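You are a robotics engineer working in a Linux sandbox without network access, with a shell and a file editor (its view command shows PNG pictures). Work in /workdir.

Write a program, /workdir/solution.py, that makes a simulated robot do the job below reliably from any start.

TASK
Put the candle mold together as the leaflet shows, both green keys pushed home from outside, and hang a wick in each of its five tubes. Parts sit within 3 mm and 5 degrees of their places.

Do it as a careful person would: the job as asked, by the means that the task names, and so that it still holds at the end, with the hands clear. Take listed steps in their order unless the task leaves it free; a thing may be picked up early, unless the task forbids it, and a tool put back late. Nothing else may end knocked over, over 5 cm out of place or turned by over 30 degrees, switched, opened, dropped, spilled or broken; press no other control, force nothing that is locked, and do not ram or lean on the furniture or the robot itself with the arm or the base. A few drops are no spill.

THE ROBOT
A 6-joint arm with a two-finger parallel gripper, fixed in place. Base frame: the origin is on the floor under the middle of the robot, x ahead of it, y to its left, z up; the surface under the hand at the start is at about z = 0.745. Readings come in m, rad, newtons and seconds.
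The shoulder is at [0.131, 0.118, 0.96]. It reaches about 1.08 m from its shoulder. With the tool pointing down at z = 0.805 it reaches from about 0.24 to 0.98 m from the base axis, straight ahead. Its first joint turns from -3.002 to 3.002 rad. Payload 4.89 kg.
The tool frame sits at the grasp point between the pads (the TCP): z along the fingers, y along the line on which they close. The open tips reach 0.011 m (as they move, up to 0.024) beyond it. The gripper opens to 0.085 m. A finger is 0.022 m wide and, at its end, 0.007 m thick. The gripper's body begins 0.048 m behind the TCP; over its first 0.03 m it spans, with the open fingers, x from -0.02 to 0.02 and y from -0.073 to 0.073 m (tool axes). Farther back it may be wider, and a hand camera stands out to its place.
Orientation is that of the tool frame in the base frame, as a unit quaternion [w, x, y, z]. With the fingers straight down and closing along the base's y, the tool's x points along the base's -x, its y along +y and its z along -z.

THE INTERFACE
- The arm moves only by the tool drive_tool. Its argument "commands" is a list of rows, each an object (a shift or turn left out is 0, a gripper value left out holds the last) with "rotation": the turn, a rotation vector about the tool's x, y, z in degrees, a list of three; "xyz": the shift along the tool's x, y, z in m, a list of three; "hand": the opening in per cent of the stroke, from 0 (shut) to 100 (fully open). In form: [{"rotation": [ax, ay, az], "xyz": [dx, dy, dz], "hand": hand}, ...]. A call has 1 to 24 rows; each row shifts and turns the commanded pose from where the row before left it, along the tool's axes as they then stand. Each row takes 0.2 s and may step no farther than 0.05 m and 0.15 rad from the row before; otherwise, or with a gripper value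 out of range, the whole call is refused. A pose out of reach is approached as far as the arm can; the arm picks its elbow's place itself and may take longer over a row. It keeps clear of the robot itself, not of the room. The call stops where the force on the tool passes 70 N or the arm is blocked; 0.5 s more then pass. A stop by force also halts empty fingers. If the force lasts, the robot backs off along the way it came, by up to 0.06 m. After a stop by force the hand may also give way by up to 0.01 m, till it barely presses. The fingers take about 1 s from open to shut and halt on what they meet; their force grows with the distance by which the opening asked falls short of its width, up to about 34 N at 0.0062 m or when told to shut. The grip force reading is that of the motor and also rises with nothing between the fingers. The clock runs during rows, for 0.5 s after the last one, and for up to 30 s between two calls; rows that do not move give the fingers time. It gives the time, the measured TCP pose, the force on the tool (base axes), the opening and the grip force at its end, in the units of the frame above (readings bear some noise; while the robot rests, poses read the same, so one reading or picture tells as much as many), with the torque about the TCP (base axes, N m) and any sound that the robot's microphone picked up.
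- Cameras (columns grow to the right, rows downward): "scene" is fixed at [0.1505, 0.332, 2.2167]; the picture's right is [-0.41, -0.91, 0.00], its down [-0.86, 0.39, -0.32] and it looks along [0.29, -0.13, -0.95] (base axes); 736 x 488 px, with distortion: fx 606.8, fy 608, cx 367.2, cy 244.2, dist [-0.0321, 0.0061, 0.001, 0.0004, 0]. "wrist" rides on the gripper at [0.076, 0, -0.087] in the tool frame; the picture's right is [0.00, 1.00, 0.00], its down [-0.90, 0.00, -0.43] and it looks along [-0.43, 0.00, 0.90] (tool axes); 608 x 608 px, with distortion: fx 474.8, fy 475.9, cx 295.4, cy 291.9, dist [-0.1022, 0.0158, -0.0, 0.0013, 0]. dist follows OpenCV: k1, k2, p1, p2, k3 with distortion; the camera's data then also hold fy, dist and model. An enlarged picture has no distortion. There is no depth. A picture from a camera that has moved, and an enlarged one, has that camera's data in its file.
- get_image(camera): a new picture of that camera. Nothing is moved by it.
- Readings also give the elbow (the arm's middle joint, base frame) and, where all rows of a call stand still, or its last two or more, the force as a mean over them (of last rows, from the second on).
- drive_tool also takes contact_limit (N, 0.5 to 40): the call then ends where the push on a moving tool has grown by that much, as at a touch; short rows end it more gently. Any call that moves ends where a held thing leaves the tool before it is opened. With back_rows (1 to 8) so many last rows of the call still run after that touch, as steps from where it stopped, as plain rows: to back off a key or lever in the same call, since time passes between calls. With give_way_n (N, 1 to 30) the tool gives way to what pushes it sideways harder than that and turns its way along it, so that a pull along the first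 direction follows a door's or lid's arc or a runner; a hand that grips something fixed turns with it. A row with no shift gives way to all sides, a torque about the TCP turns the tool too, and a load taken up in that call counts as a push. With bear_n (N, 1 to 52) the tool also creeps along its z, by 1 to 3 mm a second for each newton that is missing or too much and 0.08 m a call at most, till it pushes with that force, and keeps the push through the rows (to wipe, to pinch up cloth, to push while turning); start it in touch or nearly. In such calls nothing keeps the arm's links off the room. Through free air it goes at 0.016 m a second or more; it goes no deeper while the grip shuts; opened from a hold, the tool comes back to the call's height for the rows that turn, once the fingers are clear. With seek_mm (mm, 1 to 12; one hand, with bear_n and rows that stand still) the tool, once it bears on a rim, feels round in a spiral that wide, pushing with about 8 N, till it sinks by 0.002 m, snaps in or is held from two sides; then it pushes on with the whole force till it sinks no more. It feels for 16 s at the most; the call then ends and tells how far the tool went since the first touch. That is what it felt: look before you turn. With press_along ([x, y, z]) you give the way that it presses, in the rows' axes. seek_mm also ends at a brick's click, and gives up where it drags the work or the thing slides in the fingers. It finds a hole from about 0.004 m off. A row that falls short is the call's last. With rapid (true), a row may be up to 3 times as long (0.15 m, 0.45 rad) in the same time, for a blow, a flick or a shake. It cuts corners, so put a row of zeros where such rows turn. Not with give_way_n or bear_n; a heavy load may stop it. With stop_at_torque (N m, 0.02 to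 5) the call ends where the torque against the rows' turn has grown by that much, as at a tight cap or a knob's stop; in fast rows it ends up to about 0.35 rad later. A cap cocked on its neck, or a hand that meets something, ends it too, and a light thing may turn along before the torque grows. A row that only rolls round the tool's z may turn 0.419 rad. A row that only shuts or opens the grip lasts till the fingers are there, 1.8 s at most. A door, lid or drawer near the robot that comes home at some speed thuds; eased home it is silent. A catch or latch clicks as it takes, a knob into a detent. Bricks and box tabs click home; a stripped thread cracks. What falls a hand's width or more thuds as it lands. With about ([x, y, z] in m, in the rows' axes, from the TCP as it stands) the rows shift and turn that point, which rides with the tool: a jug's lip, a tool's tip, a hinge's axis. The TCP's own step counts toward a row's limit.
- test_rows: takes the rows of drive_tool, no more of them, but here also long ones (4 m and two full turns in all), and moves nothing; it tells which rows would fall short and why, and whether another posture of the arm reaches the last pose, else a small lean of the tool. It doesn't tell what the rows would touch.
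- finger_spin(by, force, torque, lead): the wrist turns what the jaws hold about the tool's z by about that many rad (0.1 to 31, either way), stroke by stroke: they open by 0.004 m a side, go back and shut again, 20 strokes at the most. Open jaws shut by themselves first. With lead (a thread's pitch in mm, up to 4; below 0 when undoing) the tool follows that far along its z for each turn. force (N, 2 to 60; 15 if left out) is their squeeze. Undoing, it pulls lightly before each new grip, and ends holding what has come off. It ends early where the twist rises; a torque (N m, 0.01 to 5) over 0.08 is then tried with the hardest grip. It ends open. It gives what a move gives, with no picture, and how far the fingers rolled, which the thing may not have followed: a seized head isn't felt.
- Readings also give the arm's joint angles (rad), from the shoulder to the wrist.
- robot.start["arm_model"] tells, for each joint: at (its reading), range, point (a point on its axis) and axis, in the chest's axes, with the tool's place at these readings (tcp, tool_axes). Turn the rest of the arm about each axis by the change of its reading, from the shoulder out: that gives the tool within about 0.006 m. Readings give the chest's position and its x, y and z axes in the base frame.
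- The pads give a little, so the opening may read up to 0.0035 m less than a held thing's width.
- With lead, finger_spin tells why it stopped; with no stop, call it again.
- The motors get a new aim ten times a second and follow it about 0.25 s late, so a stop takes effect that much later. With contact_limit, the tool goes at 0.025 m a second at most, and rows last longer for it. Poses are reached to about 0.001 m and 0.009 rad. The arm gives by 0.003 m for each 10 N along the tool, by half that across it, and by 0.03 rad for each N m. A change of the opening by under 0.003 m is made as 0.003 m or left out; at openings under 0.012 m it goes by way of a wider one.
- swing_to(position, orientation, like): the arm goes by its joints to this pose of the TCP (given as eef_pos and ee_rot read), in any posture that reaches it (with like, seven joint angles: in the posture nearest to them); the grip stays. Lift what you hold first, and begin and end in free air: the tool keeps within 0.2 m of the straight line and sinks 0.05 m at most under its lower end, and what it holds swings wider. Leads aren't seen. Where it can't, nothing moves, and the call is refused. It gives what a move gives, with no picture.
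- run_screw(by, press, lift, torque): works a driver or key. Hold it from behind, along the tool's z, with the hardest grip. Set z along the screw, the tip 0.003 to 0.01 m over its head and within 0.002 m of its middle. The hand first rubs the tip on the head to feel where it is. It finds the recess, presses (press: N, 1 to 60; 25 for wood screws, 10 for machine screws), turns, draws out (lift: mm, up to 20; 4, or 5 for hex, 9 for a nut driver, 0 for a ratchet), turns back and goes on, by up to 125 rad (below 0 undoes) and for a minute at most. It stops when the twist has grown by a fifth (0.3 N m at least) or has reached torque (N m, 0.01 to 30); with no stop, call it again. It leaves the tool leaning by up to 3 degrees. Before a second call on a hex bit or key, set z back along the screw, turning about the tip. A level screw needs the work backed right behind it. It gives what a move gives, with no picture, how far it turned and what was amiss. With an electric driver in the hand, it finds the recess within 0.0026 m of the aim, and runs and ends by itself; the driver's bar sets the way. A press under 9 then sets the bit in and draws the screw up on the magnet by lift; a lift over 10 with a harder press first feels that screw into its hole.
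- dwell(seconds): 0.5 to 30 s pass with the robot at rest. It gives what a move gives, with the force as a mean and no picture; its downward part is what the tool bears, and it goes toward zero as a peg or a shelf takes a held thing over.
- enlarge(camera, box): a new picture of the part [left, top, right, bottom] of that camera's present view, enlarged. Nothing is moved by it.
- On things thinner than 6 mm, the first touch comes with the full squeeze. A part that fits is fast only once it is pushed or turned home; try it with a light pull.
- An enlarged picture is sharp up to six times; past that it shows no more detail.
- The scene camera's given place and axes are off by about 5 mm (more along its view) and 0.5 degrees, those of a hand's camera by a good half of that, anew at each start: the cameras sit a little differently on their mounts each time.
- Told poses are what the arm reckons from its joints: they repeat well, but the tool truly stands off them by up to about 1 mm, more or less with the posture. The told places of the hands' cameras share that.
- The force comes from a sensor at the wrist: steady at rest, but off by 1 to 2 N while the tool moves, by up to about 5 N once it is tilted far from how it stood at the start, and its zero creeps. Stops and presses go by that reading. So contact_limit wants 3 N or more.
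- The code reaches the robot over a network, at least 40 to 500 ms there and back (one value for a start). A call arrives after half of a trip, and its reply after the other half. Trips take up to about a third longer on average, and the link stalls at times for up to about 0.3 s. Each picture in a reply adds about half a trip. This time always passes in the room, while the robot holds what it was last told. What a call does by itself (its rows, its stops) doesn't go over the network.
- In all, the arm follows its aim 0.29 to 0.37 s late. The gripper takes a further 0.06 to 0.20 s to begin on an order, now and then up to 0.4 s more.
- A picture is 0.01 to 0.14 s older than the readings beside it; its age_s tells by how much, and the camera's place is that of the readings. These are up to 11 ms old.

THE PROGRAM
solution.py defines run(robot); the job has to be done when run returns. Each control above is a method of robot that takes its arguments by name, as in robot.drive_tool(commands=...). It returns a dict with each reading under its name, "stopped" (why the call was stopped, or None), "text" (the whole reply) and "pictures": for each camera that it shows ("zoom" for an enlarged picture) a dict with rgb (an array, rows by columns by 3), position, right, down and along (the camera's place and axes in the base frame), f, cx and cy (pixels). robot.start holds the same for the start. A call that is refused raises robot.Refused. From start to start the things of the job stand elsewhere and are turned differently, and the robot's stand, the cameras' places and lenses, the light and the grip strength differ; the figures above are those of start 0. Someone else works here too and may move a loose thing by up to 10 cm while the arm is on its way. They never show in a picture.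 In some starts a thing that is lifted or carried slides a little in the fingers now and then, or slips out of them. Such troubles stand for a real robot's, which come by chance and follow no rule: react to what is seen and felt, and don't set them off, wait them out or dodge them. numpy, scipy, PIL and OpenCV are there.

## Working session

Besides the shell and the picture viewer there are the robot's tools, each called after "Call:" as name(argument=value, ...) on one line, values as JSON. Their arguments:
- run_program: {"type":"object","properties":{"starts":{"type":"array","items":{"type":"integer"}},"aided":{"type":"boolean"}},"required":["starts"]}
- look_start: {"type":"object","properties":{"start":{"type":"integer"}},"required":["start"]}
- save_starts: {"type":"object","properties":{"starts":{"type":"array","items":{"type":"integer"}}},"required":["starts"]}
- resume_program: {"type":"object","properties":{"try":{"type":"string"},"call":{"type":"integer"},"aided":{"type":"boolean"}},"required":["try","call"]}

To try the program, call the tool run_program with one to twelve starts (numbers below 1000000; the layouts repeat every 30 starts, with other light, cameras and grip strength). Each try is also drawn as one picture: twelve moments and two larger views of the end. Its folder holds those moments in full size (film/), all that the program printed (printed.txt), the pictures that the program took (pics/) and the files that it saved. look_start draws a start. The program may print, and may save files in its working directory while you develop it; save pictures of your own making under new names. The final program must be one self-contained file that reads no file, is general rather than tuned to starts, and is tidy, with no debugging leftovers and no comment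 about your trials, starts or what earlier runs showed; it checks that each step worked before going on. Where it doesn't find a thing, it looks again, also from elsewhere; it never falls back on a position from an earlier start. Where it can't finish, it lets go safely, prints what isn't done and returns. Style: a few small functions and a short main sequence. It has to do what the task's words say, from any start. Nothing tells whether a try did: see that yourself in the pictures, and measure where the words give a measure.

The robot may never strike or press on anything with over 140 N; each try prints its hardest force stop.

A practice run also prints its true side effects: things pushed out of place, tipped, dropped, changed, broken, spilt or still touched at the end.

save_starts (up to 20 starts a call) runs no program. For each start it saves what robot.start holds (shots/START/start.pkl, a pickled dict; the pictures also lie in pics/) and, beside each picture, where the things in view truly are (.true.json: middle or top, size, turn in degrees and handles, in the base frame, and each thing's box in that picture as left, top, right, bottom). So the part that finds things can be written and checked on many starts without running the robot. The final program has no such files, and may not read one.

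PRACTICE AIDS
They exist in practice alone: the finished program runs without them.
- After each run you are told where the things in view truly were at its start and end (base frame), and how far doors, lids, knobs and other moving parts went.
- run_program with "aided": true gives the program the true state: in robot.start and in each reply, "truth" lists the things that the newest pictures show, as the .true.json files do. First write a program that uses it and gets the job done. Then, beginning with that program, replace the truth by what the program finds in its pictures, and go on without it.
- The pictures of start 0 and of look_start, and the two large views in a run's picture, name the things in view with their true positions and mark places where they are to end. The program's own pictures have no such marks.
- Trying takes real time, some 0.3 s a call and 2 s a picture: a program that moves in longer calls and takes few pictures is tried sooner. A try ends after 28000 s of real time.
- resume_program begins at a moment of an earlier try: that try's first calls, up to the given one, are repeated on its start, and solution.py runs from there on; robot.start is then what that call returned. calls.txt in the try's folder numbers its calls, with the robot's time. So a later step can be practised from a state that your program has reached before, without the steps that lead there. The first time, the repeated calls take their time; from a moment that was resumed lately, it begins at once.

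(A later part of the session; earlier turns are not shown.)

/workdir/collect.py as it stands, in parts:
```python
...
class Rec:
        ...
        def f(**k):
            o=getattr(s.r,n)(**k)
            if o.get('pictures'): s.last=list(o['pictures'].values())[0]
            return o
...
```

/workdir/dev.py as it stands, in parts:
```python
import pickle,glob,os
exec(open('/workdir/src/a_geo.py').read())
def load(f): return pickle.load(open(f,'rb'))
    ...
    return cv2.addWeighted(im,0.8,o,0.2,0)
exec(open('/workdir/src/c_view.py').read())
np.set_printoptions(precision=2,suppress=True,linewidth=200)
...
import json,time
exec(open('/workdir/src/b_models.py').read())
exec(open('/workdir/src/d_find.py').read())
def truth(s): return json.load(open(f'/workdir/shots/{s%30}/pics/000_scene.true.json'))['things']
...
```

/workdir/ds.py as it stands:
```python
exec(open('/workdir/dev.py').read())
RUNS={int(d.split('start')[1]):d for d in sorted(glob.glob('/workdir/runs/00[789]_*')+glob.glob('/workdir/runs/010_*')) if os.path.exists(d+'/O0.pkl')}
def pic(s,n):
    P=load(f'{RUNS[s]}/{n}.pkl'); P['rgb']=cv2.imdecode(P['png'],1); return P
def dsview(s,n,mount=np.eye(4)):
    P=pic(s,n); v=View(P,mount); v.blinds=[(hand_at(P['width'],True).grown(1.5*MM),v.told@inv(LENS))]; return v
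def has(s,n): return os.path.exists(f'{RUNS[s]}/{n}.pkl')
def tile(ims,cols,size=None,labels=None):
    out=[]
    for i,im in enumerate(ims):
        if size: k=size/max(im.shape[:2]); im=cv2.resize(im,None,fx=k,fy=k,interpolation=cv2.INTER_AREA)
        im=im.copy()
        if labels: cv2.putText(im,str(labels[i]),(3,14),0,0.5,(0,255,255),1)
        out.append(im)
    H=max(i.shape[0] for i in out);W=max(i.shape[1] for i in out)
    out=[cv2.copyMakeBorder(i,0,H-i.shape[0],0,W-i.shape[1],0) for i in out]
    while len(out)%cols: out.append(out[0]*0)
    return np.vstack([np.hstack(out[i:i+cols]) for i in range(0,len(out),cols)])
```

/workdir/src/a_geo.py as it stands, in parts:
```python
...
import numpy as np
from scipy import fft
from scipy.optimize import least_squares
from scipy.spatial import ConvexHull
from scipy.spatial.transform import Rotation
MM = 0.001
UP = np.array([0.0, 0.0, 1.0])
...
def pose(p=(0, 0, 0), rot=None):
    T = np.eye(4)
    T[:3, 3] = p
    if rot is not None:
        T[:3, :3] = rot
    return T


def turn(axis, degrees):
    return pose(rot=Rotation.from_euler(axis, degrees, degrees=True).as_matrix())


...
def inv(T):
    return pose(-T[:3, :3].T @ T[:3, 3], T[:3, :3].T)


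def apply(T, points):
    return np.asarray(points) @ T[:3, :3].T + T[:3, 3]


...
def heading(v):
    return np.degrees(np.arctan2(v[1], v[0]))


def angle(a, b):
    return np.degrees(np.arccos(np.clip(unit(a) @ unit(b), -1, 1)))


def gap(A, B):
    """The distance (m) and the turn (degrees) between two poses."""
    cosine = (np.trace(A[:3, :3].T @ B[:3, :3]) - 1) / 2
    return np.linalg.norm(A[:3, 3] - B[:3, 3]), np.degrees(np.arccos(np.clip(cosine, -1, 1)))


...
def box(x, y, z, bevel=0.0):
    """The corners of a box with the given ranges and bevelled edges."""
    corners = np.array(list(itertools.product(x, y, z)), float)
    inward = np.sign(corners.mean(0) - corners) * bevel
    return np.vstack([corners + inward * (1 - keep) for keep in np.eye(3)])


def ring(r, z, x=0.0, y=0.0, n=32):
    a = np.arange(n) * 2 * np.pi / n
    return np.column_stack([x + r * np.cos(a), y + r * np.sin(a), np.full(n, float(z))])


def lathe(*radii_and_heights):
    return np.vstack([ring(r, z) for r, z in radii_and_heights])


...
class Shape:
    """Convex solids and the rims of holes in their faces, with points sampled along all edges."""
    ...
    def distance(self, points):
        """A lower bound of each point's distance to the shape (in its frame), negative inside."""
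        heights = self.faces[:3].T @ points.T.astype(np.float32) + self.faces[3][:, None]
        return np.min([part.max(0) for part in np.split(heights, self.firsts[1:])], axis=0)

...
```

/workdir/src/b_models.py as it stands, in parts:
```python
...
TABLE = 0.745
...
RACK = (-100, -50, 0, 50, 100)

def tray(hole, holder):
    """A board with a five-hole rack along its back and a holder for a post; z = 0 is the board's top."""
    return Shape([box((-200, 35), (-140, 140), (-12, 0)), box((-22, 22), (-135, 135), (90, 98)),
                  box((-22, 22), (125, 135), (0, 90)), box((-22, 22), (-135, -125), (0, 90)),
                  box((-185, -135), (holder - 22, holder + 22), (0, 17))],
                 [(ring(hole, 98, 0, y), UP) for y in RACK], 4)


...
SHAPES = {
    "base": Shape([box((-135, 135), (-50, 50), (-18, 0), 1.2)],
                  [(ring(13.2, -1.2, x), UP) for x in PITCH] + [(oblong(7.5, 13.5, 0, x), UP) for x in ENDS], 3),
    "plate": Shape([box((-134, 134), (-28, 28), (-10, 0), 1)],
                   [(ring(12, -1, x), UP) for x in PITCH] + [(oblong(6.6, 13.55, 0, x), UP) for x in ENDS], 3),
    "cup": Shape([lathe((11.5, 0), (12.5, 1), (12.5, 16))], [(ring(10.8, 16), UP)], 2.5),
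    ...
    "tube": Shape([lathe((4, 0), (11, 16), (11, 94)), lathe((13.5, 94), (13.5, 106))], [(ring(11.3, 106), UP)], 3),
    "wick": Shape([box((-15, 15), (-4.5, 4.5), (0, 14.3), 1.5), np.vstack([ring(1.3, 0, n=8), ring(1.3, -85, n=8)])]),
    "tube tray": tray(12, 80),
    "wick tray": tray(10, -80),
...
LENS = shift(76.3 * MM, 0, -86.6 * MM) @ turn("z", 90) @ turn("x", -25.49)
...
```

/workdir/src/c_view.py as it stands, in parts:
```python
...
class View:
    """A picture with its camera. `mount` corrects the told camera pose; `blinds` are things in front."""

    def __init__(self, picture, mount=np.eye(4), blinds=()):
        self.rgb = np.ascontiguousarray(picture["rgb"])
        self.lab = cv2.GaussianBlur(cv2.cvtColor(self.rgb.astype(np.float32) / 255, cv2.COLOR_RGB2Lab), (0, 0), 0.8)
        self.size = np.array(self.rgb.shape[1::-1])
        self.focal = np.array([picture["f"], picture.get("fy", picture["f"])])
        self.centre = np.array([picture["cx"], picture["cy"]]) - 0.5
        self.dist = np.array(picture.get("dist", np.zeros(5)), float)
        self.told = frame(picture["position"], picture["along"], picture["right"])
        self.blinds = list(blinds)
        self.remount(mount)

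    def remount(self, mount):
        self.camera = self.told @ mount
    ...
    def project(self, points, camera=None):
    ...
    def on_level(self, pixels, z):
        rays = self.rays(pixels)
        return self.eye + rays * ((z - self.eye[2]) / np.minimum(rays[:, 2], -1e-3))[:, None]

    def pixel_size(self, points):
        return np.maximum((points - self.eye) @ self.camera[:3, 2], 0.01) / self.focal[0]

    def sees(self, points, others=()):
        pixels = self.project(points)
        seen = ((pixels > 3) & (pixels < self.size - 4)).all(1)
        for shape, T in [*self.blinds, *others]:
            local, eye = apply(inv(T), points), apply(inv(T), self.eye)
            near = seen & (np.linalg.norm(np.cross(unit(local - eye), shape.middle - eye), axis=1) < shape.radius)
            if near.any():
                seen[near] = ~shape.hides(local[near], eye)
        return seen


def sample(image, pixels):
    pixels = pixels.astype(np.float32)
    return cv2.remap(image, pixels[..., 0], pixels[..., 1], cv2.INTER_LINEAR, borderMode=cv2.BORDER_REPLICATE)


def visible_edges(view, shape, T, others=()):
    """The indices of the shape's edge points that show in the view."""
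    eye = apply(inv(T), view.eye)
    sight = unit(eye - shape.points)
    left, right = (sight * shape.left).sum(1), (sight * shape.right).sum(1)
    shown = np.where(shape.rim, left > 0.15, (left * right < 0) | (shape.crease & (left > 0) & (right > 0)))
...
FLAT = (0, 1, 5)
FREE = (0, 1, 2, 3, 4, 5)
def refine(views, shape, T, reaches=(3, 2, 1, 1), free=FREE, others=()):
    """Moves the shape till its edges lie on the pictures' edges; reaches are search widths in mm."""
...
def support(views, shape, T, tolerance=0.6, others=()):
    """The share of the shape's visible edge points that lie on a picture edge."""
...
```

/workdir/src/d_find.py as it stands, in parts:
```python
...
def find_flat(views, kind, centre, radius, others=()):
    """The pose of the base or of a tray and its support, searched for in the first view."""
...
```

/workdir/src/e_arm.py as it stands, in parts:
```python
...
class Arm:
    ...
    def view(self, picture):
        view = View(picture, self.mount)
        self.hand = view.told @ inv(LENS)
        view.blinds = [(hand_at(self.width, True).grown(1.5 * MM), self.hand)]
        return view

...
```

```bash
cd /workdir && cat > t.py <<'EOF'
exec(open('/workdir/ds.py').read())
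M=load('v/mounts.pkl')
for s in sorted(RUNS):
    m,T=M[s]
    vs=[dsview(s,f'B{i}',m) for i in range(6)]
    out=[]
    for i,v in enumerate(vs):
        T2=refine([v],SHAPES['base'],T,(3,2,1,1),FLAT)
        d=(T2[:3,3]-T[:3,3])@v.camera[:3,:3]*1000
        P=pic(s,f'B{i}')
        out.append('(%4.1f %4.1f|%.2f)'%(d[0],d[1],gap(P['reading'],v.told@inv(LENS))[0]*1000))
    print(s,P['age_s'],*out)
EOF
python3 t.py; head -30 runs/008_start2/calls.txt
```

```text
0 0.028 ( 0.1 -0.0|1.11) ( 0.2  0.1|0.91) (-0.0 -0.0|1.15) (-0.4 -0.0|0.74) ( 0.0  0.2|0.95) ( 0.1 -0.1|0.68)
1 0.035 (-0.6  0.1|0.55) ( 0.1 -0.1|0.57) (-0.0  0.1|0.64) ( 0.1 -0.0|0.34) ( 0.1  0.1|0.83) (-0.1 -0.1|0.68)
2 0.028 (-0.6  0.8|0.76) (-0.1  0.0|0.80) ( 0.1  0.1|0.66) ( 0.6 -0.3|1.17) ( 0.2  0.0|0.54) (-0.2  0.0|0.94)
3 0.113 (-0.5  0.0|0.70) (-0.1 -0.2|0.13) ( 0.0 -0.0|0.40) ( 0.1 -0.0|0.82) (-0.0  0.2|0.77) ( 0.1 -0.0|0.65)
4 0.026 ( 0.1 -0.1|0.68) (-0.0 -0.1|1.11) (-0.1  0.1|0.58) ( 0.5 -0.4|0.35) (-0.2 -0.0|0.66) ( 0.0  0.0|0.50)
5 0.081 (-0.1 -0.3|0.97) ( 0.0 -0.5|0.78) ( 0.0  0.2|0.58) ( 0.1  0.0|0.85) (-0.0  0.2|0.66) (-0.1 -0.3|0.69)
8 0.04 (-0.1  0.1|0.77) ( 0.1  0.2|0.68) ( 0.0 -0.1|0.82) ( 0.3  0.2|0.55) ( 0.1 -0.0|0.60) ( 0.0 -0.0|0.63)
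11 0.025 (-0.0 -0.0|0.96) ( 0.2 -0.0|0.63) (-0.1  0.1|0.69) ( 0.0 -0.1|0.13) ( 0.1  0.0|0.58) (-0.1 -0.1|0.53)
12 0.101 (-0.1  0.2|0.97) ( 0.2  0.2|0.80) (-0.1 -0.3|0.47) (-0.0  0.0|0.98) ( 0.1  0.0|0.72) ( 0.0 -0.0|0.63)
13 0.049 ( 0.1 -0.1|0.47) ( 0.2 -0.1|0.61) ( 0.1  0.0|0.66) (-0.0 -0.0|0.85) (-0.0 -0.1|0.39) (-0.1  0.1|0.56)
19 0.02 (-0.1  0.0|0.56) ( 0.1 -0.1|0.81) ( 0.0  0.1|0.72) ( 0.3 -0.2|0.77) (-0.1  0.2|0.85) (-0.0 -0.1|0.67)
20 0.04 (-0.2  0.1|0.99) ( 0.1 -0.0|0.87) (-0.1  0.0|1.00) (-0.1 -0.0|1.15) ( 0.1  0.0|0.96) (-0.1 -0.2|0.75)
25 0.035 (-0.0  0.0|0.70) (-0.0 -0.0|0.96) ( 0.0 -0.0|0.97) (-0.0  0.0|0.83) ( 0.1 -0.0|1.08) (-0.0  0.0|0.92)
27 0.053 (-0.1  0.1|0.90) (-0.0 -0.0|0.65) (-0.0  0.0|0.68) ( 0.3 -0.2|0.45) (-0.2 -0.1|0.59) ( 0.0  0.1|0.78)
28 0.045 ( 0.3  0.1|0.87) (-0.1 -0.0|0.97) (-0.0  0.0|0.62) (-0.1 -0.0|0.79) ( 0.2 -0.1|0.66) (-0.2 -0.0|0.93)
1 1.2 s drive_tool
2 5.2 s drive_tool
3 5.4 s get_image
4 7.8 s drive_tool
5 8.0 s get_image
6 10.1 s drive_tool
7 10.3 s get_image
8 12.8 s drive_tool
9 13.0 s get_image
10 14.7 s drive_tool
11 14.8 s get_image
12 19.0 s drive_tool
13 19.1 s get_image
14 23.2 s drive_tool
15 23.4 s get_image
16 27.1 s drive_tool
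17 27.3 s get_image
18 29.8 s drive_tool
19 30.0 s get_image
20 35.3 s drive_tool
21 39.5 s drive_tool
22 39.7 s get_image
23 43.1 s drive_tool
24 43.3 s get_image
25 48.9 s drive_tool
26 49.2 s get_image
27 52.1 s drive_tool
28 52.3 s get_image
29 57.0 s drive_tool
30 57.1 s get_image
```

```bash
cd /workdir && cat > t.py <<'EOF'
exec(open('/workdir/ds.py').read())
rows=[]
for s,n in ((1,'L1'),(11,'L1'),(8,'R1'),(19,'R2')):
    im=cv2.GaussianBlur(pic(s,n)['rgb'].astype(np.float32),(0,0),0.8)+6
    lg=np.log(im); a=lg[...,0]-lg[...,1]; b=lg[...,1]-lg[...,2]; l=lg.mean(-1)
    wood=(a>0.1)&(b>0.15)&(l>np.log(50))
    ma,mb,ml=[np.median(x[wood]) for x in (a,b,l)]
    print(s,n,ma,mb,np.exp(ml))
    cm=lambda x,r:cv2.applyColorMap(np.clip(128+x/r*128,0,255).astype(np.uint8),cv2.COLORMAP_TURBO)
    rows+=[pic(s,n)['rgb'][:,:,::-1],cm(a-ma,0.6),cm(b-mb,0.6),cm(l-ml,1.5)]
cv2.imwrite('v/a.png',tile(rows,4,480))
EOF
python3 t.py
```

```text
1 L1 0.26941586 0.4616537 100.90746
11 L1 0.2547412 0.40062094 105.491295
8 R1 0.25394678 0.4268751 104.830444
19 R2 0.29952478 0.46995115 99.52349
```

View /workdir/v/a.png

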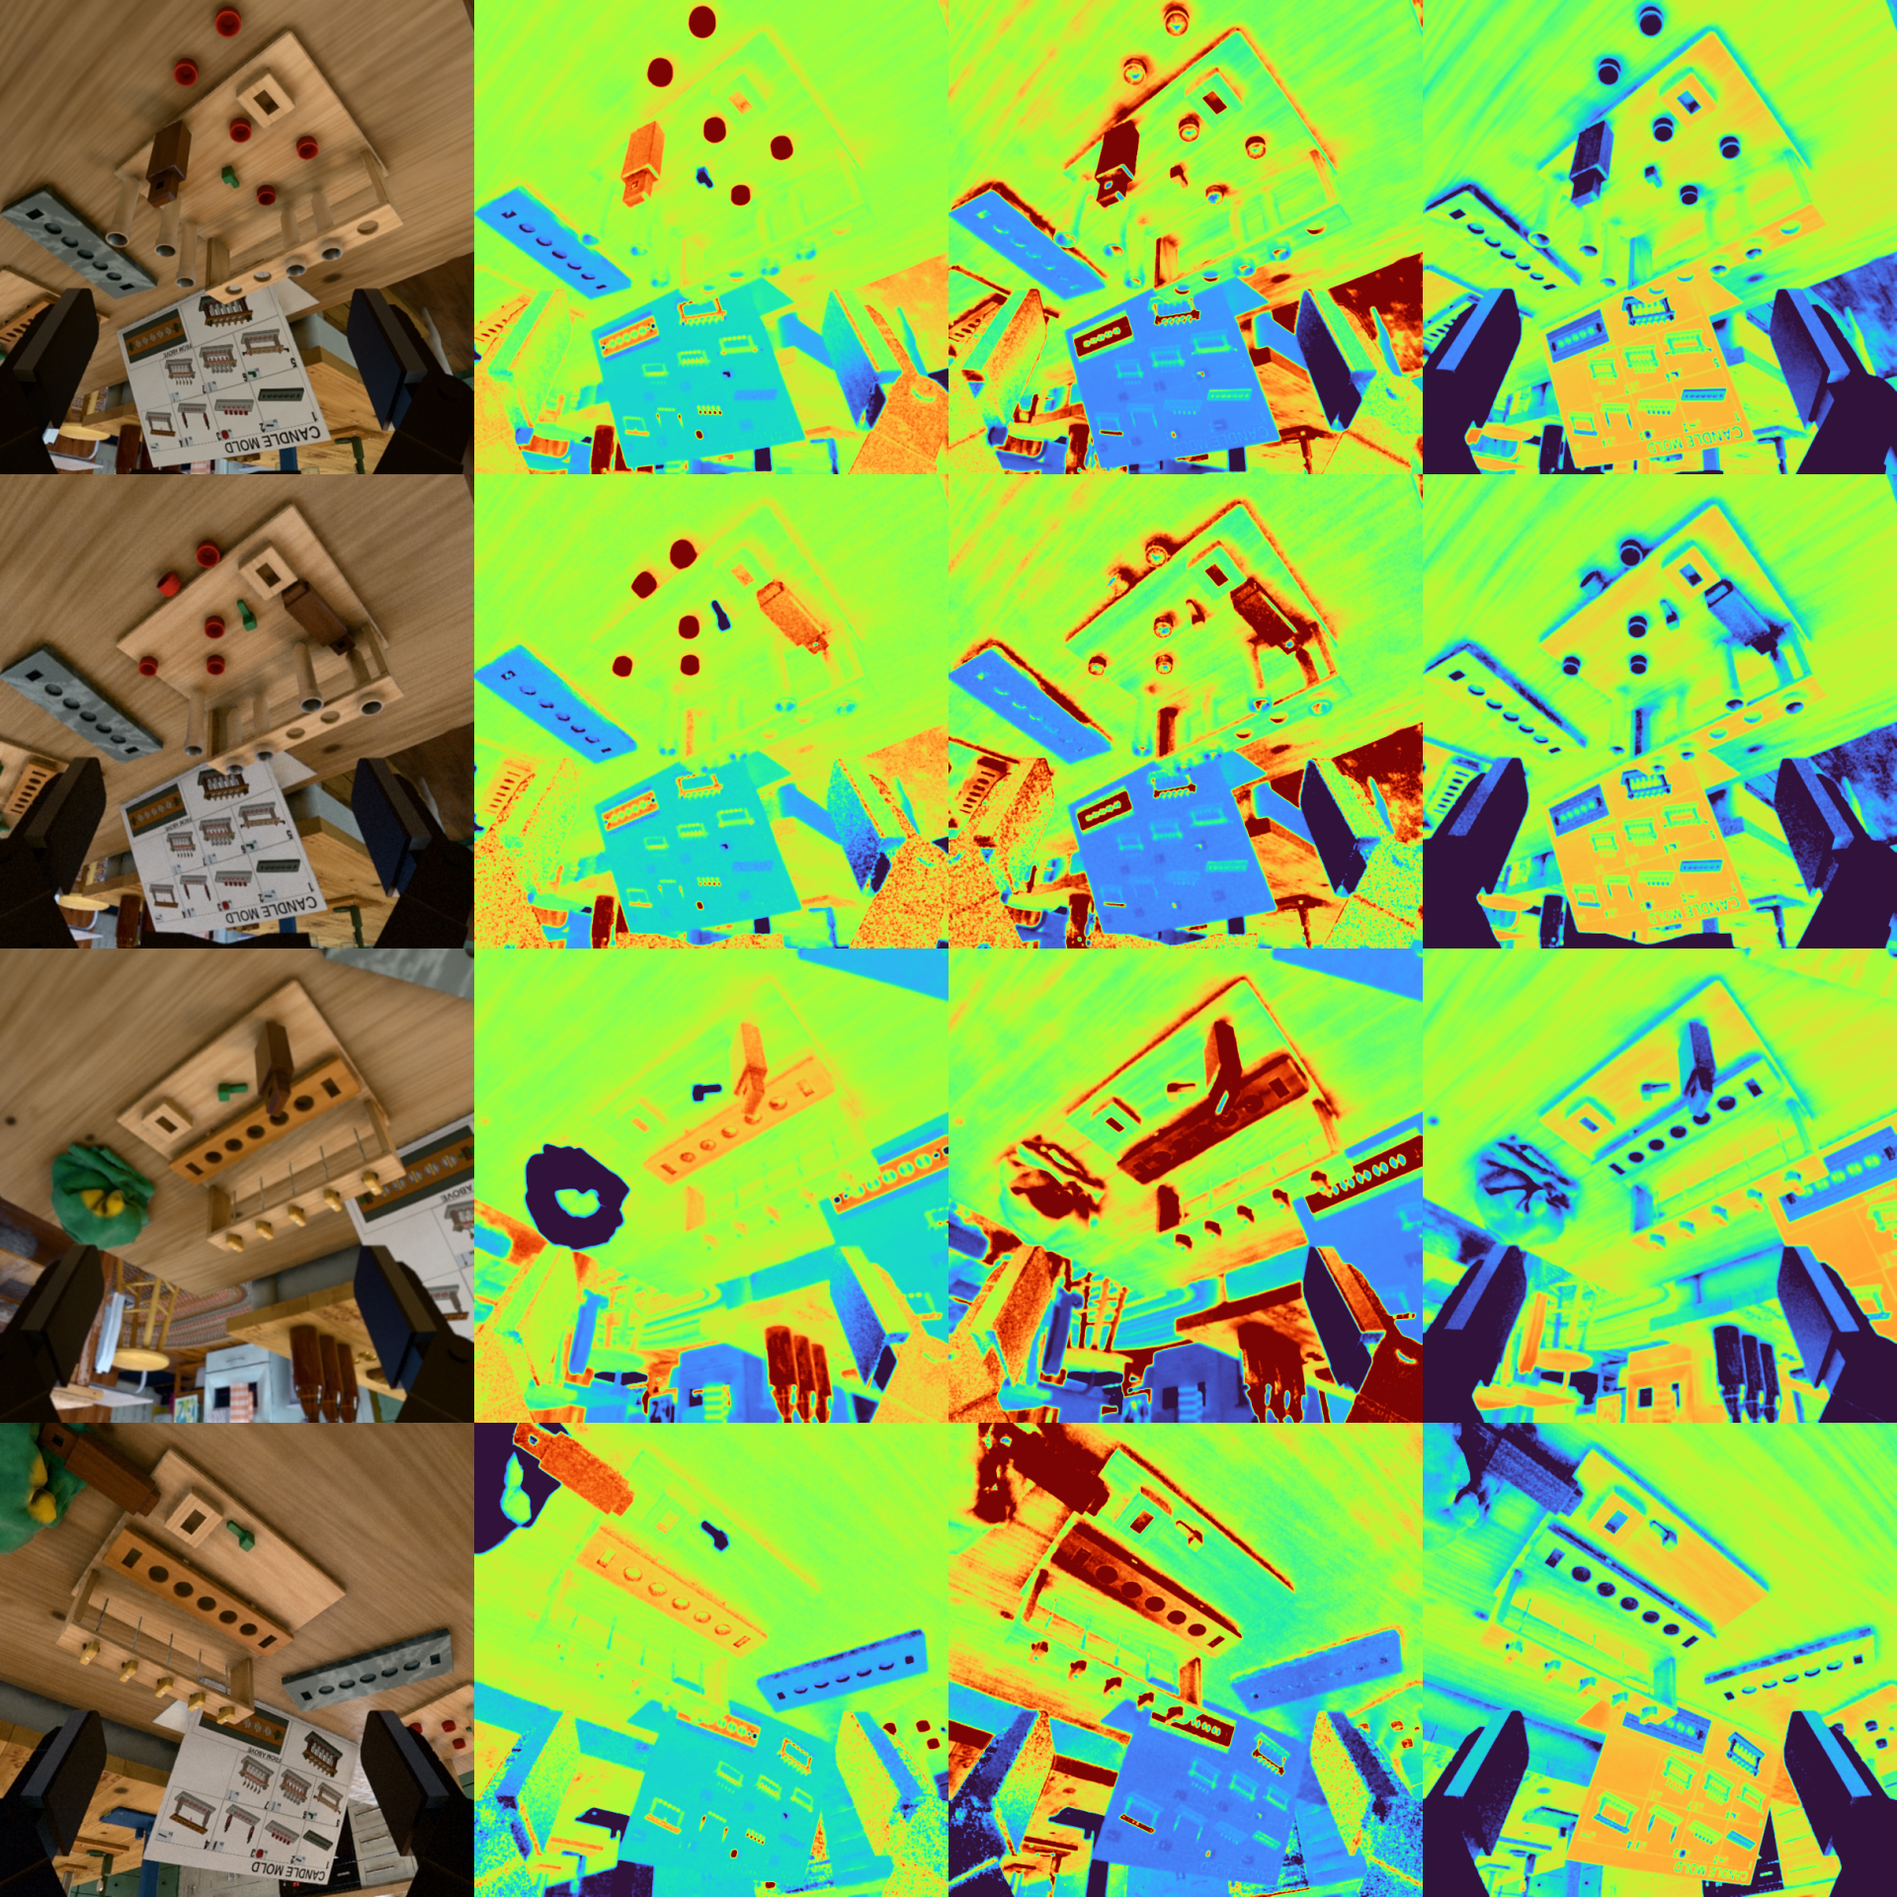

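```bash
cd /workdir && cat > t.py <<'EOF'
exec(open('/workdir/ds.py').read())
M=load('v/mounts.pkl')
from collections import defaultdict
D=defaultdict(list); crops=defaultdict(list)
for s in sorted(RUNS):
    ms=[]
    for n in ('L0','L1','L2','R0','R1','R2'):
        if not has(s,n): continue
        v=dsview(s,n,M[s][0])
        lg=np.log(cv2.GaussianBlur(v.rgb.astype(np.float32),(0,0),0.8)+6); f=np.dstack([lg[...,0]-lg[...,1],lg[...,1]-lg[...,2],lg.mean(-1)])
        wood=(f[...,0]>0.1)&(f[...,1]>0.15)&(f[...,2]>np.log(50)); med=np.median(f[wood],0); f-=med; ms.append(med)
        for t in truth(s):
            c=np.array(t['centre']); k=t['name'].split()[-1]
            if k=='cup': P=c+np.random.randn(20,3)*.003
            elif k=='wick': P=c+[0,0,.043]+np.random.randn(20,3)*.002
            elif k=='tube' and t['tilt']<5: P=c+[0,0,.053]+np.random.randn(20,3)*[.004,.004,0]
            elif k=='tube': k='lying';P=c+np.random.randn(20,3)*.003
            else: P=c+np.random.randn(20,3)*[.02,.02,0]
            if v.sees(P).all():
                D[k].append(sample(f,v.project(P)[None])[0])
                u=v.project(P.mean(0)).astype(int); r=24 if k!='lying' else 60
                if k in('wick','tube','lying') and (u>r).all() and (u<608-r).all(): crops[k].append(cv2.resize(v.rgb[u[1]-r:u[1]+r,u[0]-r:u[0]+r,::-1],(120,120),interpolation=cv2.INTER_CUBIC))
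    ms=np.array(ms); print(s,ms.mean(0),ms.std(0))
for k,x in D.items(): print(k,np.percentile(np.vstack(x),[3,15,50,85,97],axis=0).T)
rng=np.random.default_rng(0)
cv2.imwrite('v/a.png',tile([crops[k][i] for k,n in (('wick',14),('tube',28),('lying',14)) for i in rng.permutation(len(crops[k]))[:n]],14))
EOF
python3 t.py
```

```text
0 [0.3  0.39 4.56] [0.   0.02 0.08]
1 [0.27 0.46 4.63] [0.   0.01 0.04]
2 [0.29 0.42 4.71] [0.   0.01 0.05]
3 [0.31 0.44 4.62] [0.01 0.02 0.08]
4 [0.34 0.47 4.87] [0.01 0.02 0.07]
5 [0.29 0.42 4.59] [0.01 0.02 0.08]
8 [0.26 0.42 4.73] [0.   0.02 0.07]
11 [0.25 0.4  4.61] [0.   0.02 0.05]
12 [0.28 0.46 4.61] [0.   0.02 0.06]
13 [0.27 0.42 4.61] [0.   0.02 0.09]
19 [0.3  0.47 4.68] [0.01 0.02 0.06]
20 [0.3  0.41 4.78] [0.01 0.03 0.06]
25 [0.3  0.44 4.65] [0.01 0.02 0.07]
27 [0.26 0.39 4.72] [0.01 0.02 0.07]
28 [0.3  0.41 4.6 ] [0.   0.01 0.05]
cup [[ 0.01  1.2   1.47  1.7   1.83]
 [-0.25 -0.01  0.22  0.44  0.68]
 [-2.01 -1.84 -1.59 -1.09 -0.12]]
lying [[-0.29 -0.19 -0.09 -0.02  0.01]
 [-0.43 -0.32 -0.21 -0.04  0.12]
 [-0.29 -0.13  0.17  0.54  0.71]]
tube [[-0.34 -0.26 -0.12  0.07  0.15]
 [-0.45 -0.34 -0.06  0.39  0.69]
 [-1.83 -1.49 -0.99 -0.36  0.23]]
base [[-0.64 -0.41 -0.33 -0.31 -0.28]
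 [-0.45 -0.42 -0.38 -0.33 -0.16]
 [-1.64 -0.71 -0.11  0.13  0.27]]
wick [[-0.17 -0.07 -0.    0.07  0.14]
 [-0.24 -0.03  0.21  0.56  1.02]
 [-0.54 -0.19  0.31  0.46  0.64]]
```

View /workdir/v/a.png

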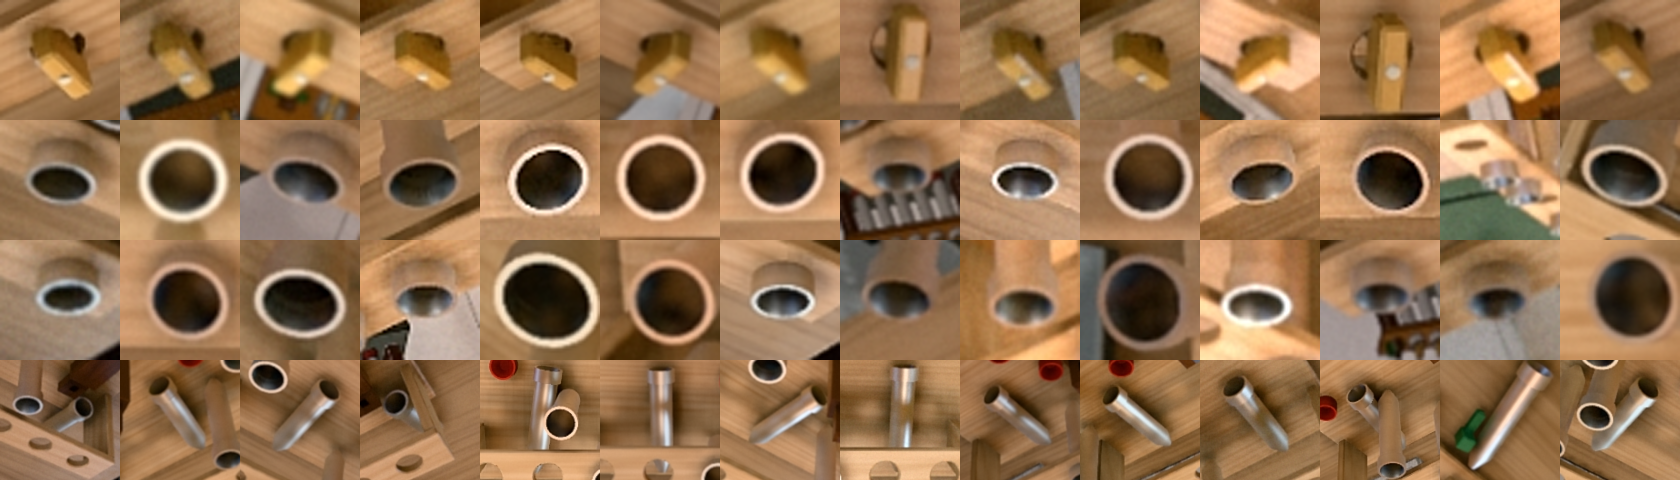

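```bash
cd /workdir && python3 - <<'EOF'
import re
s=open('src/c_view.py').read()
s=s.replace('''    """A picture with its camera. `mount` corrects the told camera pose; `blinds` are things in front."""

    def __init__(self, picture, mount=np.eye(4), blinds=()):
        self.rgb = np.ascontiguousarray(picture["rgb"])
        self.lab = cv2.GaussianBlur(cv2.cvtColor(self.rgb.astype(np.float32) / 255, cv2.COLOR_RGB2Lab), (0, 0), 0.8)
        self.size = np.array(self.rgb.shape[1::-1])
''','''    """A picture with its camera. `mount` corrects the told camera pose, `wood` is the table's hue
    and `blinds` are things in front."""

    def __init__(self, picture, mount=np.eye(4), wood=None):
        self.rgb = np.ascontiguousarray(picture["rgb"])
        smooth = cv2.GaussianBlur(self.rgb.astype(np.float32), (0, 0), 0.8)
        self.lab = cv2.cvtColor(smooth / 255, cv2.COLOR_RGB2Lab)
        red, green, blue = np.log(smooth + 6).transpose(2, 0, 1)
        hue = np.stack([red - green, green - blue, (red + green + blue) / 3])
        self.wood = np.median(hue[:, (hue[0] > 0.1) & (hue[1] > 0.15) & (hue[2] > 4)], 1) if wood is None else wood
        self.hue = (hue - self.wood[:, None, None]).astype(np.float16)
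        self.size = np.array(self.rgb.shape[1::-1])
''').replace("self.blinds = list(blinds)","self.blinds = []")
s=s.replace('''        return seen

''','''        return seen

    def silhouette(self, things):
        image = np.zeros(self.size[::-1], np.uint8)
        for shape, T in things:
            for solid in shape.solids:
                corners = apply(T, solid)
                corners = corners[(corners - self.eye) @ self.camera[:3, 2] > 0.01]
                if len(corners) > 2:
                    cv2.fillConvexPoly(image, cv2.convexHull(self.project(corners).round().astype(np.int32)), 1)
        return image > 0

''',1)
open('src/c_view.py','w').write(s)
EOF
cat > src/d_parts.py <<'EOF'


# What each kind of thing looks like, by its redness, yellowness and lightness relative to the wood.
COLOURS = {
    "cup": lambda red, yellow, light: red > 0.7,
    "key": lambda red, yellow, light: red < -0.65,
    "post": lambda red, yellow, light: (red > 0.19) & (red < 0.7) & (light < -0.75),
    "plate": lambda red, yellow, light: (red > 0.14) & (red < 0.6) & (yellow > 0.25) & (light > -0.95),
    "wick": lambda red, yellow, light: (abs(red) < 0.15) & (yellow + 0.4 * light > 0.25) & (yellow > 0.08),
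    "mouth": lambda red, yellow, light: (red < 0.15) & ((light < -0.6) | (yellow < -0.2)),
    "tube": lambda red, yellow, light: (red < 0) & (yellow < -0.12) & (light > -0.5),
    "base": lambda red, yellow, light: (red < -0.22) & (red > -0.7) & (yellow < -0.2),
    "leaflet": lambda red, yellow, light: (red < -0.1) & (yellow < -0.22) & (light > -0.1),
}
FACES = [turn("x", a) for a in (0, 90, 180, 270)] + [turn("y", a) for a in (90, 270)]
RANDOM = np.random.default_rng(0)


@functools.lru_cache(maxsize=None)
def coloured_points(kind, count=70):
    """Points of the shape that show the kind's colour from any side."""
    shape = SHAPES[kind]
    if kind == "mouth":
        return np.vstack([ring(4, 106, n=6), ring(9.5, 106, n=12)]) * MM
    if kind == "tube":
        return np.vstack([ring(3, z, n=3) for z in range(6, 106, 5)]) * MM
    solids = shape.solids[:1] if kind == "wick" else shape.solids
    corners = np.vstack(solids)
    points = RANDOM.uniform(corners.min(0), corners.max(0), (4000, 3))
    depth = -shape.distance(points)
    if kind == "plate":
        depth[np.abs(points[:, 1]) < 15 * MM] = 0
    return points[depth > 0.5 * MM][:count]


def evidence(view, kind, others=()):
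    """An image: 1 where the kind's colour shows, -1 where it does not, 0 where the view is blocked."""
    colour = COLOURS[kind](*view.hue)
    image = np.where(view.silhouette([*view.blinds, *others]), 0, np.where(colour, 1, -1)).astype(np.float32)
    image[[0, -1]] = image[:, [0, -1]] = 0
    return image


def vote(views, images, points):
    """The sum of all views' evidence at the points (any array of at least two points in rows)."""
    flat = points.reshape(-1, points.shape[-2], 3).astype(np.float32)
    return sum(sample(image, view.project(flat)) for view, image in zip(views, images)).reshape(points.shape[:-1])


def climb(views, images, kind, seed, faces, tumble):
    """Many poses near the seed, each improved by trial till its points lie on the colour; best first."""
    points = coloured_points(kind)
    middle, size = points.mean(0), np.linalg.norm(points - points.mean(0), axis=1).max()
    starts = [turn("z", yaw) @ face for face in faces for yaw in RANDOM.uniform(0, 20) + np.arange(0, 360, 20)]
    rot = np.array(starts)[:, :3, :3]
    place = np.tile(seed, (len(rot), 1))
    for spread in (0.4, 0.3, 0.2, 0.15, 0.1, 0.07, 0.05, 0.03):
        noise = RANDOM.normal(0, spread, (len(rot), 14, 6)) * (size, size, size, tumble, tumble, 1)
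        noise[:, 0] = 0
        rots = Rotation.from_rotvec(noise[..., 3:].reshape(-1, 3)).as_matrix().reshape(-1, 14, 3, 3) @ rot[:, None]
        places = place[:, None] + noise[..., :3]
        clouds = (points - middle) @ rots.swapaxes(-1, -2) + places[:, :, None]
        places[..., 2] += (sunk := (TABLE - clouds[..., 2].min(-1)).clip(0))
        clouds[..., 2] += sunk[..., None]
        scores = vote(views, images, clouds).mean(-1)
        order = np.argsort(-scores.max(1))[:max(24, len(rot) * 2 // 3)]
        pick = order, scores.argmax(1)[order]
        rot, place = rots[pick], places[pick]
    return [pose(p - r @ middle, r) for p, r in zip(place, rot)]
EOF
cat >> src/b_models.py <<'EOF'
EOF
python3 - <<'EOF'
s=open('/workdir/src/b_models.py').read()
s=s.replace('''    "wick": Shape(''','''    "mouth": Shape([lathe((13.5, 104), (13.5, 106))], [(ring(11.3, 106), UP)], 3),
    "wick": Shape(''')
open('/workdir/src/b_models.py','w').write(s)
s=open('/workdir/dev.py').read()
s=s.replace("exec(open('/workdir/src/d_find.py').read())","exec(open('/workdir/src/d_find.py').read());exec(open('/workdir/src/d_parts.py').read())")
open('/workdir/dev.py','w').write(s)
EOF
cat > t.py <<'EOF'
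exec(open('/workdir/ds.py').read())
rows=[]
for s,n in ((2,'L0'),(25,'L2'),(8,'R1'),(4,'R0')):
    v=dsview(s,n)
    im=v.rgb[:,:,::-1]//2
    for k,c in (('plate',(0,140,255)),('mouth',(255,0,0)),('tube',(255,255,0)),('base',(128,128,128)),('leaflet',(255,255,255)),('cup',(0,0,255)),('key',(0,255,0)),('post',(255,0,255)),('wick',(0,255,255))):
        im[evidence(v,k)>0]=c
    rows.append(im)
cv2.imwrite('v/a.png',tile(rows,4,480))
EOF
python3 t.py
```

```text
(no output)
```

View /workdir/v/a.png

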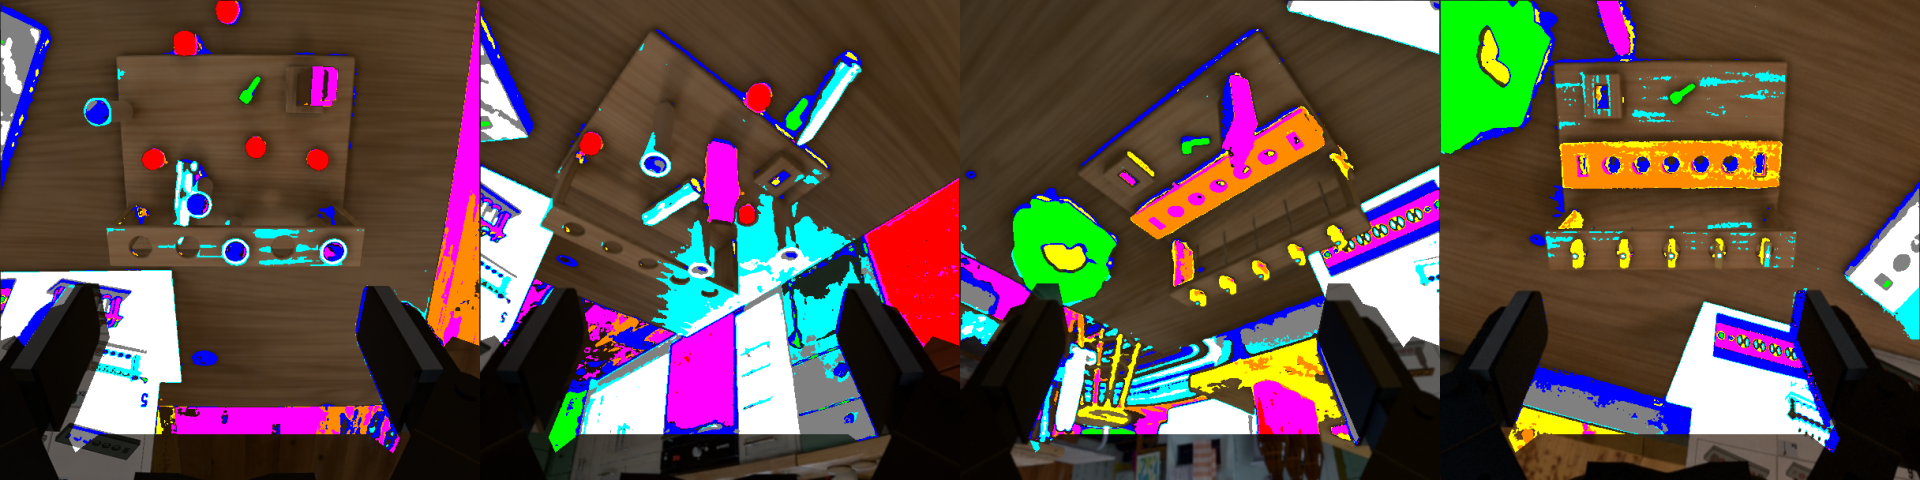

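```bash
cd /workdir && cat >> src/d_parts.py <<'EOF'


class Thing:
    """Something on the table, with the latest views that agree on its pose."""

    def __init__(self, kind, T, views=(), shape=None):
        self.kind, self.T, self.views = kind, T, list(views)
        self.shape = shape or SHAPES[kind]
        self.placed = False

    @property
    def middle(self):
        return apply(self.T, self.shape.middle)

    @property
    def upright(self):
        return angle(self.T[:3, 2], UP) < 8

    @property
    def looks(self):
        """The colour and shape to know it by: a standing tube mirrors the wood and shows only its mouth."""
        return "mouth" if self.kind == "tube" and self.upright else self.kind


def bodies(things):
    return [(thing.shape, thing.T) for thing in things]


def alike(kind, A, B):
    """Whether two poses of this kind of thing are nearly the same, symmetry aside."""
    axes = {"key": (0, 2), "post": (0, 2), "wick": (0, 2), "plate": (0, 2)}.get(kind, (2,))
    cosines = [A[:3, i] @ B[:3, i] if i == 2 or kind == "key" else abs(A[:3, i] @ B[:3, i]) for i in axes]
    middle = SHAPES[kind].middle
    return min(cosines) > 0.92 and np.linalg.norm(apply(A, middle) - apply(B, middle)) < 6 * MM


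def colour_share(views, kind, T, others=()):
    """The share of the thing's visible points that show its colour."""
    points = apply(T, coloured_points(kind))
    shown = [COLOURS[kind](*view.hue[:, *view.project(points[view.sees(points, others)]).round().astype(int).T[::-1]])
             for view in views]
    return np.concatenate(shown).sum() / (sum(map(len, shown)) + 2)


def fit(views, images, kind, seed, others):
    """The pose of a thing of this kind at the seed that suits the pictures best, and its score."""
    shape = SHAPES[kind]
    faces = FACES[:1] if kind in ("mouth", "leaflet") else FACES[1:2] if kind == "tube" else FACES
    starts = []
    for T in climb(views, images, kind, seed, faces, tumble=kind not in ("mouth", "leaflet")):
        if len(starts) < (1 if kind == "mouth" else 10) and not any(alike(kind, T, other) for other in starts):
            starts.append(T)
    free = {"mouth": (0, 1, 2), "leaflet": FLAT}.get(kind, FREE)

    def polished(T, reaches):
        T = refine(views, shape, T, reaches, free, others)
        sunk = max(0.0, TABLE - 2 * MM - apply(T, shape.corners)[:, 2].min())
        return support(views, shape, T, others=others) + 0.5 * colour_share(views, kind, T, others) - 20 * sunk, T

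    ranked = sorted((polished(T, (5, 3, 2)) for T in starts), key=lambda r: -r[0])
    return max((polished(T, (2, 1.5, 1)) for _, T in ranked[:3]), key=lambda r: r[0])


def detect(views, kind, centre, radius, known, count, cell=6 * MM):
    """Up to `count` things of the kind round the centre that are not among the known things."""
    ticks = np.arange(-radius, radius, cell)
    low, high = {"mouth": (100, 126), "tube": (6, 42)}.get(kind, (6, 130))
    grid = np.stack(np.meshgrid(TABLE + np.arange(low * MM, high * MM, cell), centre[0] + ticks, centre[1] + ticks,
                                indexing="ij"), -1)
    found, tried = [], np.zeros(grid.shape[:3], bool)
    for _ in range(count + 4):
        things = known + found
        images = [evidence(view, kind, things) for view in views]
        votes = ndimage.uniform_filter(vote(views, images, grid), {"key": 2, "wick": 2, "post": 4}.get(kind, 3))
        votes[tried] = 0
        if len(found) == count or votes.max() < 0.8:
            break
        seed = grid.reshape(-1, 3)[votes.argmax()]
        near = [i for i in np.argsort([view.pixel_size(seed) for view in views]) if views[i].sees(seed[None])[0]][:5]
        score, T = fit([views[i] for i in near], [images[i] for i in near], kind, seed, bodies(things))
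        tried |= np.linalg.norm(grid - seed, axis=-1) < (15 if score > 0.8 else 30) * MM
        LOG.append((kind, seed, votes.max(), score, T))
        if score > 0.8:
            found.append(Thing("tube" if kind == "mouth" else kind, T, [views[i] for i in near]))
    return found
EOF
python3 - <<'EOF'
s=open('/workdir/src/d_parts.py').read()
a=s.index('def evidence'); b=s.index('def vote')
s=s[:a]+'''def evidence(view, kind, known=()):
    """An image: 1 where the kind's colour shows, -1 where it does not, 0 where known things may interfere."""
    blocked = list(view.blinds)
    for thing in known:
        if thing.kind.endswith("tray"):
            blocked += [] if kind in ("mouth", "wick") else [(SHAPES["rack"], thing.T)]
        elif thing.kind == "tube" and kind == "mouth":
            blocked.append((SHAPES["mouth"], thing.T))
        elif thing.kind == kind or thing.kind in LOOKALIKES.get(kind, ()):
            blocked.append((thing.shape, thing.T))
    image = np.where(COLOURS[kind](*view.hue), 1, -1).astype(np.float32)
    image[cv2.dilate(view.silhouette(blocked).astype(np.uint8), np.ones((3, 3))) > 0] = 0
    image[[0, -1]] = image[:, [0, -1]] = 0
    return image


'''+s[b:]
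s=s.replace('FACES = [','LOOKALIKES = {"key": ("cloth", "leaflet"), "wick": ("cloth",), "tube": ("base", "leaflet"), "leaflet": ("base",)}\nLOG = []\nFACES = [')
open('/workdir/src/d_parts.py','w').write(s)
s=open('/workdir/src/b_models.py').read()
s=s.replace('''def tray(hole, holder):
    """A board with a five-hole rack along its back and a holder for a post; z = 0 is the board's top."""
    return Shape([box((-200, 35), (-140, 140), (-12, 0)), box((-22, 22), (-135, 135), (90, 98)),
                  box((-22, 22), (125, 135), (0, 90)), box((-22, 22), (-135, -125), (0, 90)),
                  box((-185, -135), (holder - 22, holder + 22), (0, 17))],
                 [(ring(hole, 98, 0, y), UP) for y in RACK], 4)
''','''def rack():
    return [box((-22, 22), (-135, 135), (90, 98)), box((-22, 22), (125, 135), (0, 90)),
            box((-22, 22), (-135, -125), (0, 90))]


def tray(hole, holder):
    """A board with a five-hole rack along its back and a holder for a post; z = 0 is the board's top."""
    return Shape([box((-200, 35), (-140, 140), (-12, 0)), box((-185, -135), (holder - 22, holder + 22), (0, 17)),
                  *rack()], [(ring(hole, 98, 0, y), UP) for y in RACK], 4)
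''').replace('''    "tube tray":''','''    "rack": Shape(rack(), spacing=8),
    "tube tray":''')
open('/workdir/src/b_models.py','w').write(s)
s=open('/workdir/src/a_geo.py').read()
s=s.replace("from scipy import fft\nfrom scipy.optimize import least_squares\n","from scipy import fft, ndimage\n")
open('/workdir/src/a_geo.py','w').write(s)
EOF
cat > t1.py <<'EOF'
exec(open('/workdir/ds.py').read())
M=load('v/mounts.pkl')
out={}
for s in sorted(RUNS):
    m,B=M[s]
    res={}
    for n,o,k in (('L','O2','tube tray'),('R','O0','wick tray')):
        t0=time.time()
        v=dsview(s,o,m)
        c=v.on_level([[304,220]],TABLE)[0]
        sc,T=find_flat([v],k,c,0.3)
        vs=[dsview(s,f'{n}{i}',m) for i in range(4) if has(s,f'{n}{i}')]
        T2=refine(vs,SHAPES[k],T,(6,4,2,1),FLAT)
        res[k]=T2
        print(s,k,'%.2f'%sc,'%.2f'%support(vs,SHAPES[k],T2,1.5),'d %.1f'%(gap(T,T2)[0]*1000),'rel bearing %.0f'%(heading(T2[:3,3])-heading(B[:3,3])),'yaw-bearing %.0f'%(heading(T2[:3,0])-heading(B[:3,3])),'dist %.2f'%np.linalg.norm(apply(T2,(-.08,0,0))-B[:3,3]),'%.1fs'%(time.time()-t0),end=' | ')
    print()
    out[s]=res
pickle.dump(out,open('v/trays.pkl','wb'))
EOF
python3 t1.py
```

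```text
0 tube tray 0.77 0.77 d 0.8 rel bearing 19 yaw-bearing -11 dist 0.31 1.8s | 0 wick tray 0.37 0.27 d 1.2 rel bearing -25 yaw-bearing -185 dist 0.28 1.7s | 
1 tube tray 0.70 0.74 d 0.1 rel bearing 21 yaw-bearing -0 dist 0.32 1.4s | 1 wick tray 0.70 0.59 d 0.5 rel bearing -21 yaw-bearing -181 dist 0.37 1.6s | 
2 tube tray 0.72 0.75 d 0.4 rel bearing 21 yaw-bearing -8 dist 0.33 1.7s | 2 wick tray 0.78 0.71 d 0.7 rel bearing -26 yaw-bearing -11 dist 0.31 1.6s | 
3 tube tray 0.70 0.74 d 1.1 rel bearing 23 yaw-bearing -11 dist 0.37 1.6s | 3 wick tray 0.72 0.70 d 0.7 rel bearing -21 yaw-bearing -10 dist 0.25 1.6s | 
4 tube tray 0.70 0.73 d 0.3 rel bearing 17 yaw-bearing -10 dist 0.26 1.4s | 4 wick tray 0.82 0.75 d 0.2 rel bearing -28 yaw-bearing 8 dist 0.37 1.3s | 
5 tube tray 0.73 0.79 d 0.2 rel bearing 19 yaw-bearing -8 dist 0.32 1.6s | 5 wick tray 0.74 0.72 d 0.3 rel bearing -22 yaw-bearing -13 dist 0.30 1.6s | 
8 tube tray 0.71 0.75 d 0.6 rel bearing 21 yaw-bearing 0 dist 0.32 1.3s | 8 wick tray 0.66 0.71 d 0.6 rel bearing -20 yaw-bearing 1 dist 0.30 1.6s | 
11 tube tray 0.74 0.68 d 0.8 rel bearing 26 yaw-bearing 16 dist 0.29 1.5s | 11 wick tray 0.39 0.32 d 2.2 rel bearing -23 yaw-bearing -150 dist 0.32 1.2s | 
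12 tube tray 0.73 0.67 d 0.5 rel bearing 22 yaw-bearing 12 dist 0.26 1.5s | 12 wick tray 0.33 0.24 d 1.9 rel bearing -26 yaw-bearing 20 dist 0.36 1.2s | 
13 tube tray 0.85 0.79 d 0.9 rel bearing 33 yaw-bearing 16 dist 0.40 1.3s | 13 wick tray 0.68 0.72 d 0.7 rel bearing -14 yaw-bearing 13 dist 0.23 1.2s | 
19 tube tray 0.74 0.76 d 0.3 rel bearing 21 yaw-bearing -1 dist 0.31 1.1s | 19 wick tray 0.74 0.73 d 0.5 rel bearing -21 yaw-bearing -4 dist 0.31 1.7s | 
20 tube tray 0.55 0.74 d 3.5 rel bearing 18 yaw-bearing -12 dist 0.32 1.2s | 20 wick tray 0.77 0.76 d 0.2 rel bearing -23 yaw-bearing -19 dist 0.31 1.7s | 
25 tube tray 0.88 0.78 d 0.7 rel bearing 22 yaw-bearing -9 dist 0.32 1.7s | 25 wick tray 0.78 0.70 d 0.6 rel bearing -26 yaw-bearing -15 dist 0.32 1.7s | 
27 tube tray 0.66 0.74 d 0.5 rel bearing 19 yaw-bearing -0 dist 0.28 1.4s | 27 wick tray 0.32 0.22 d 1.3 rel bearing -29 yaw-bearing -173 dist 0.38 1.5s | 
28 tube tray 0.74 0.70 d 0.7 rel bearing 21 yaw-bearing -6 dist 0.30 1.8s | 28 wick tray 0.77 0.72 d 0.2 rel bearing -24 yaw-bearing -5 dist 0.31 1.7s | 
```

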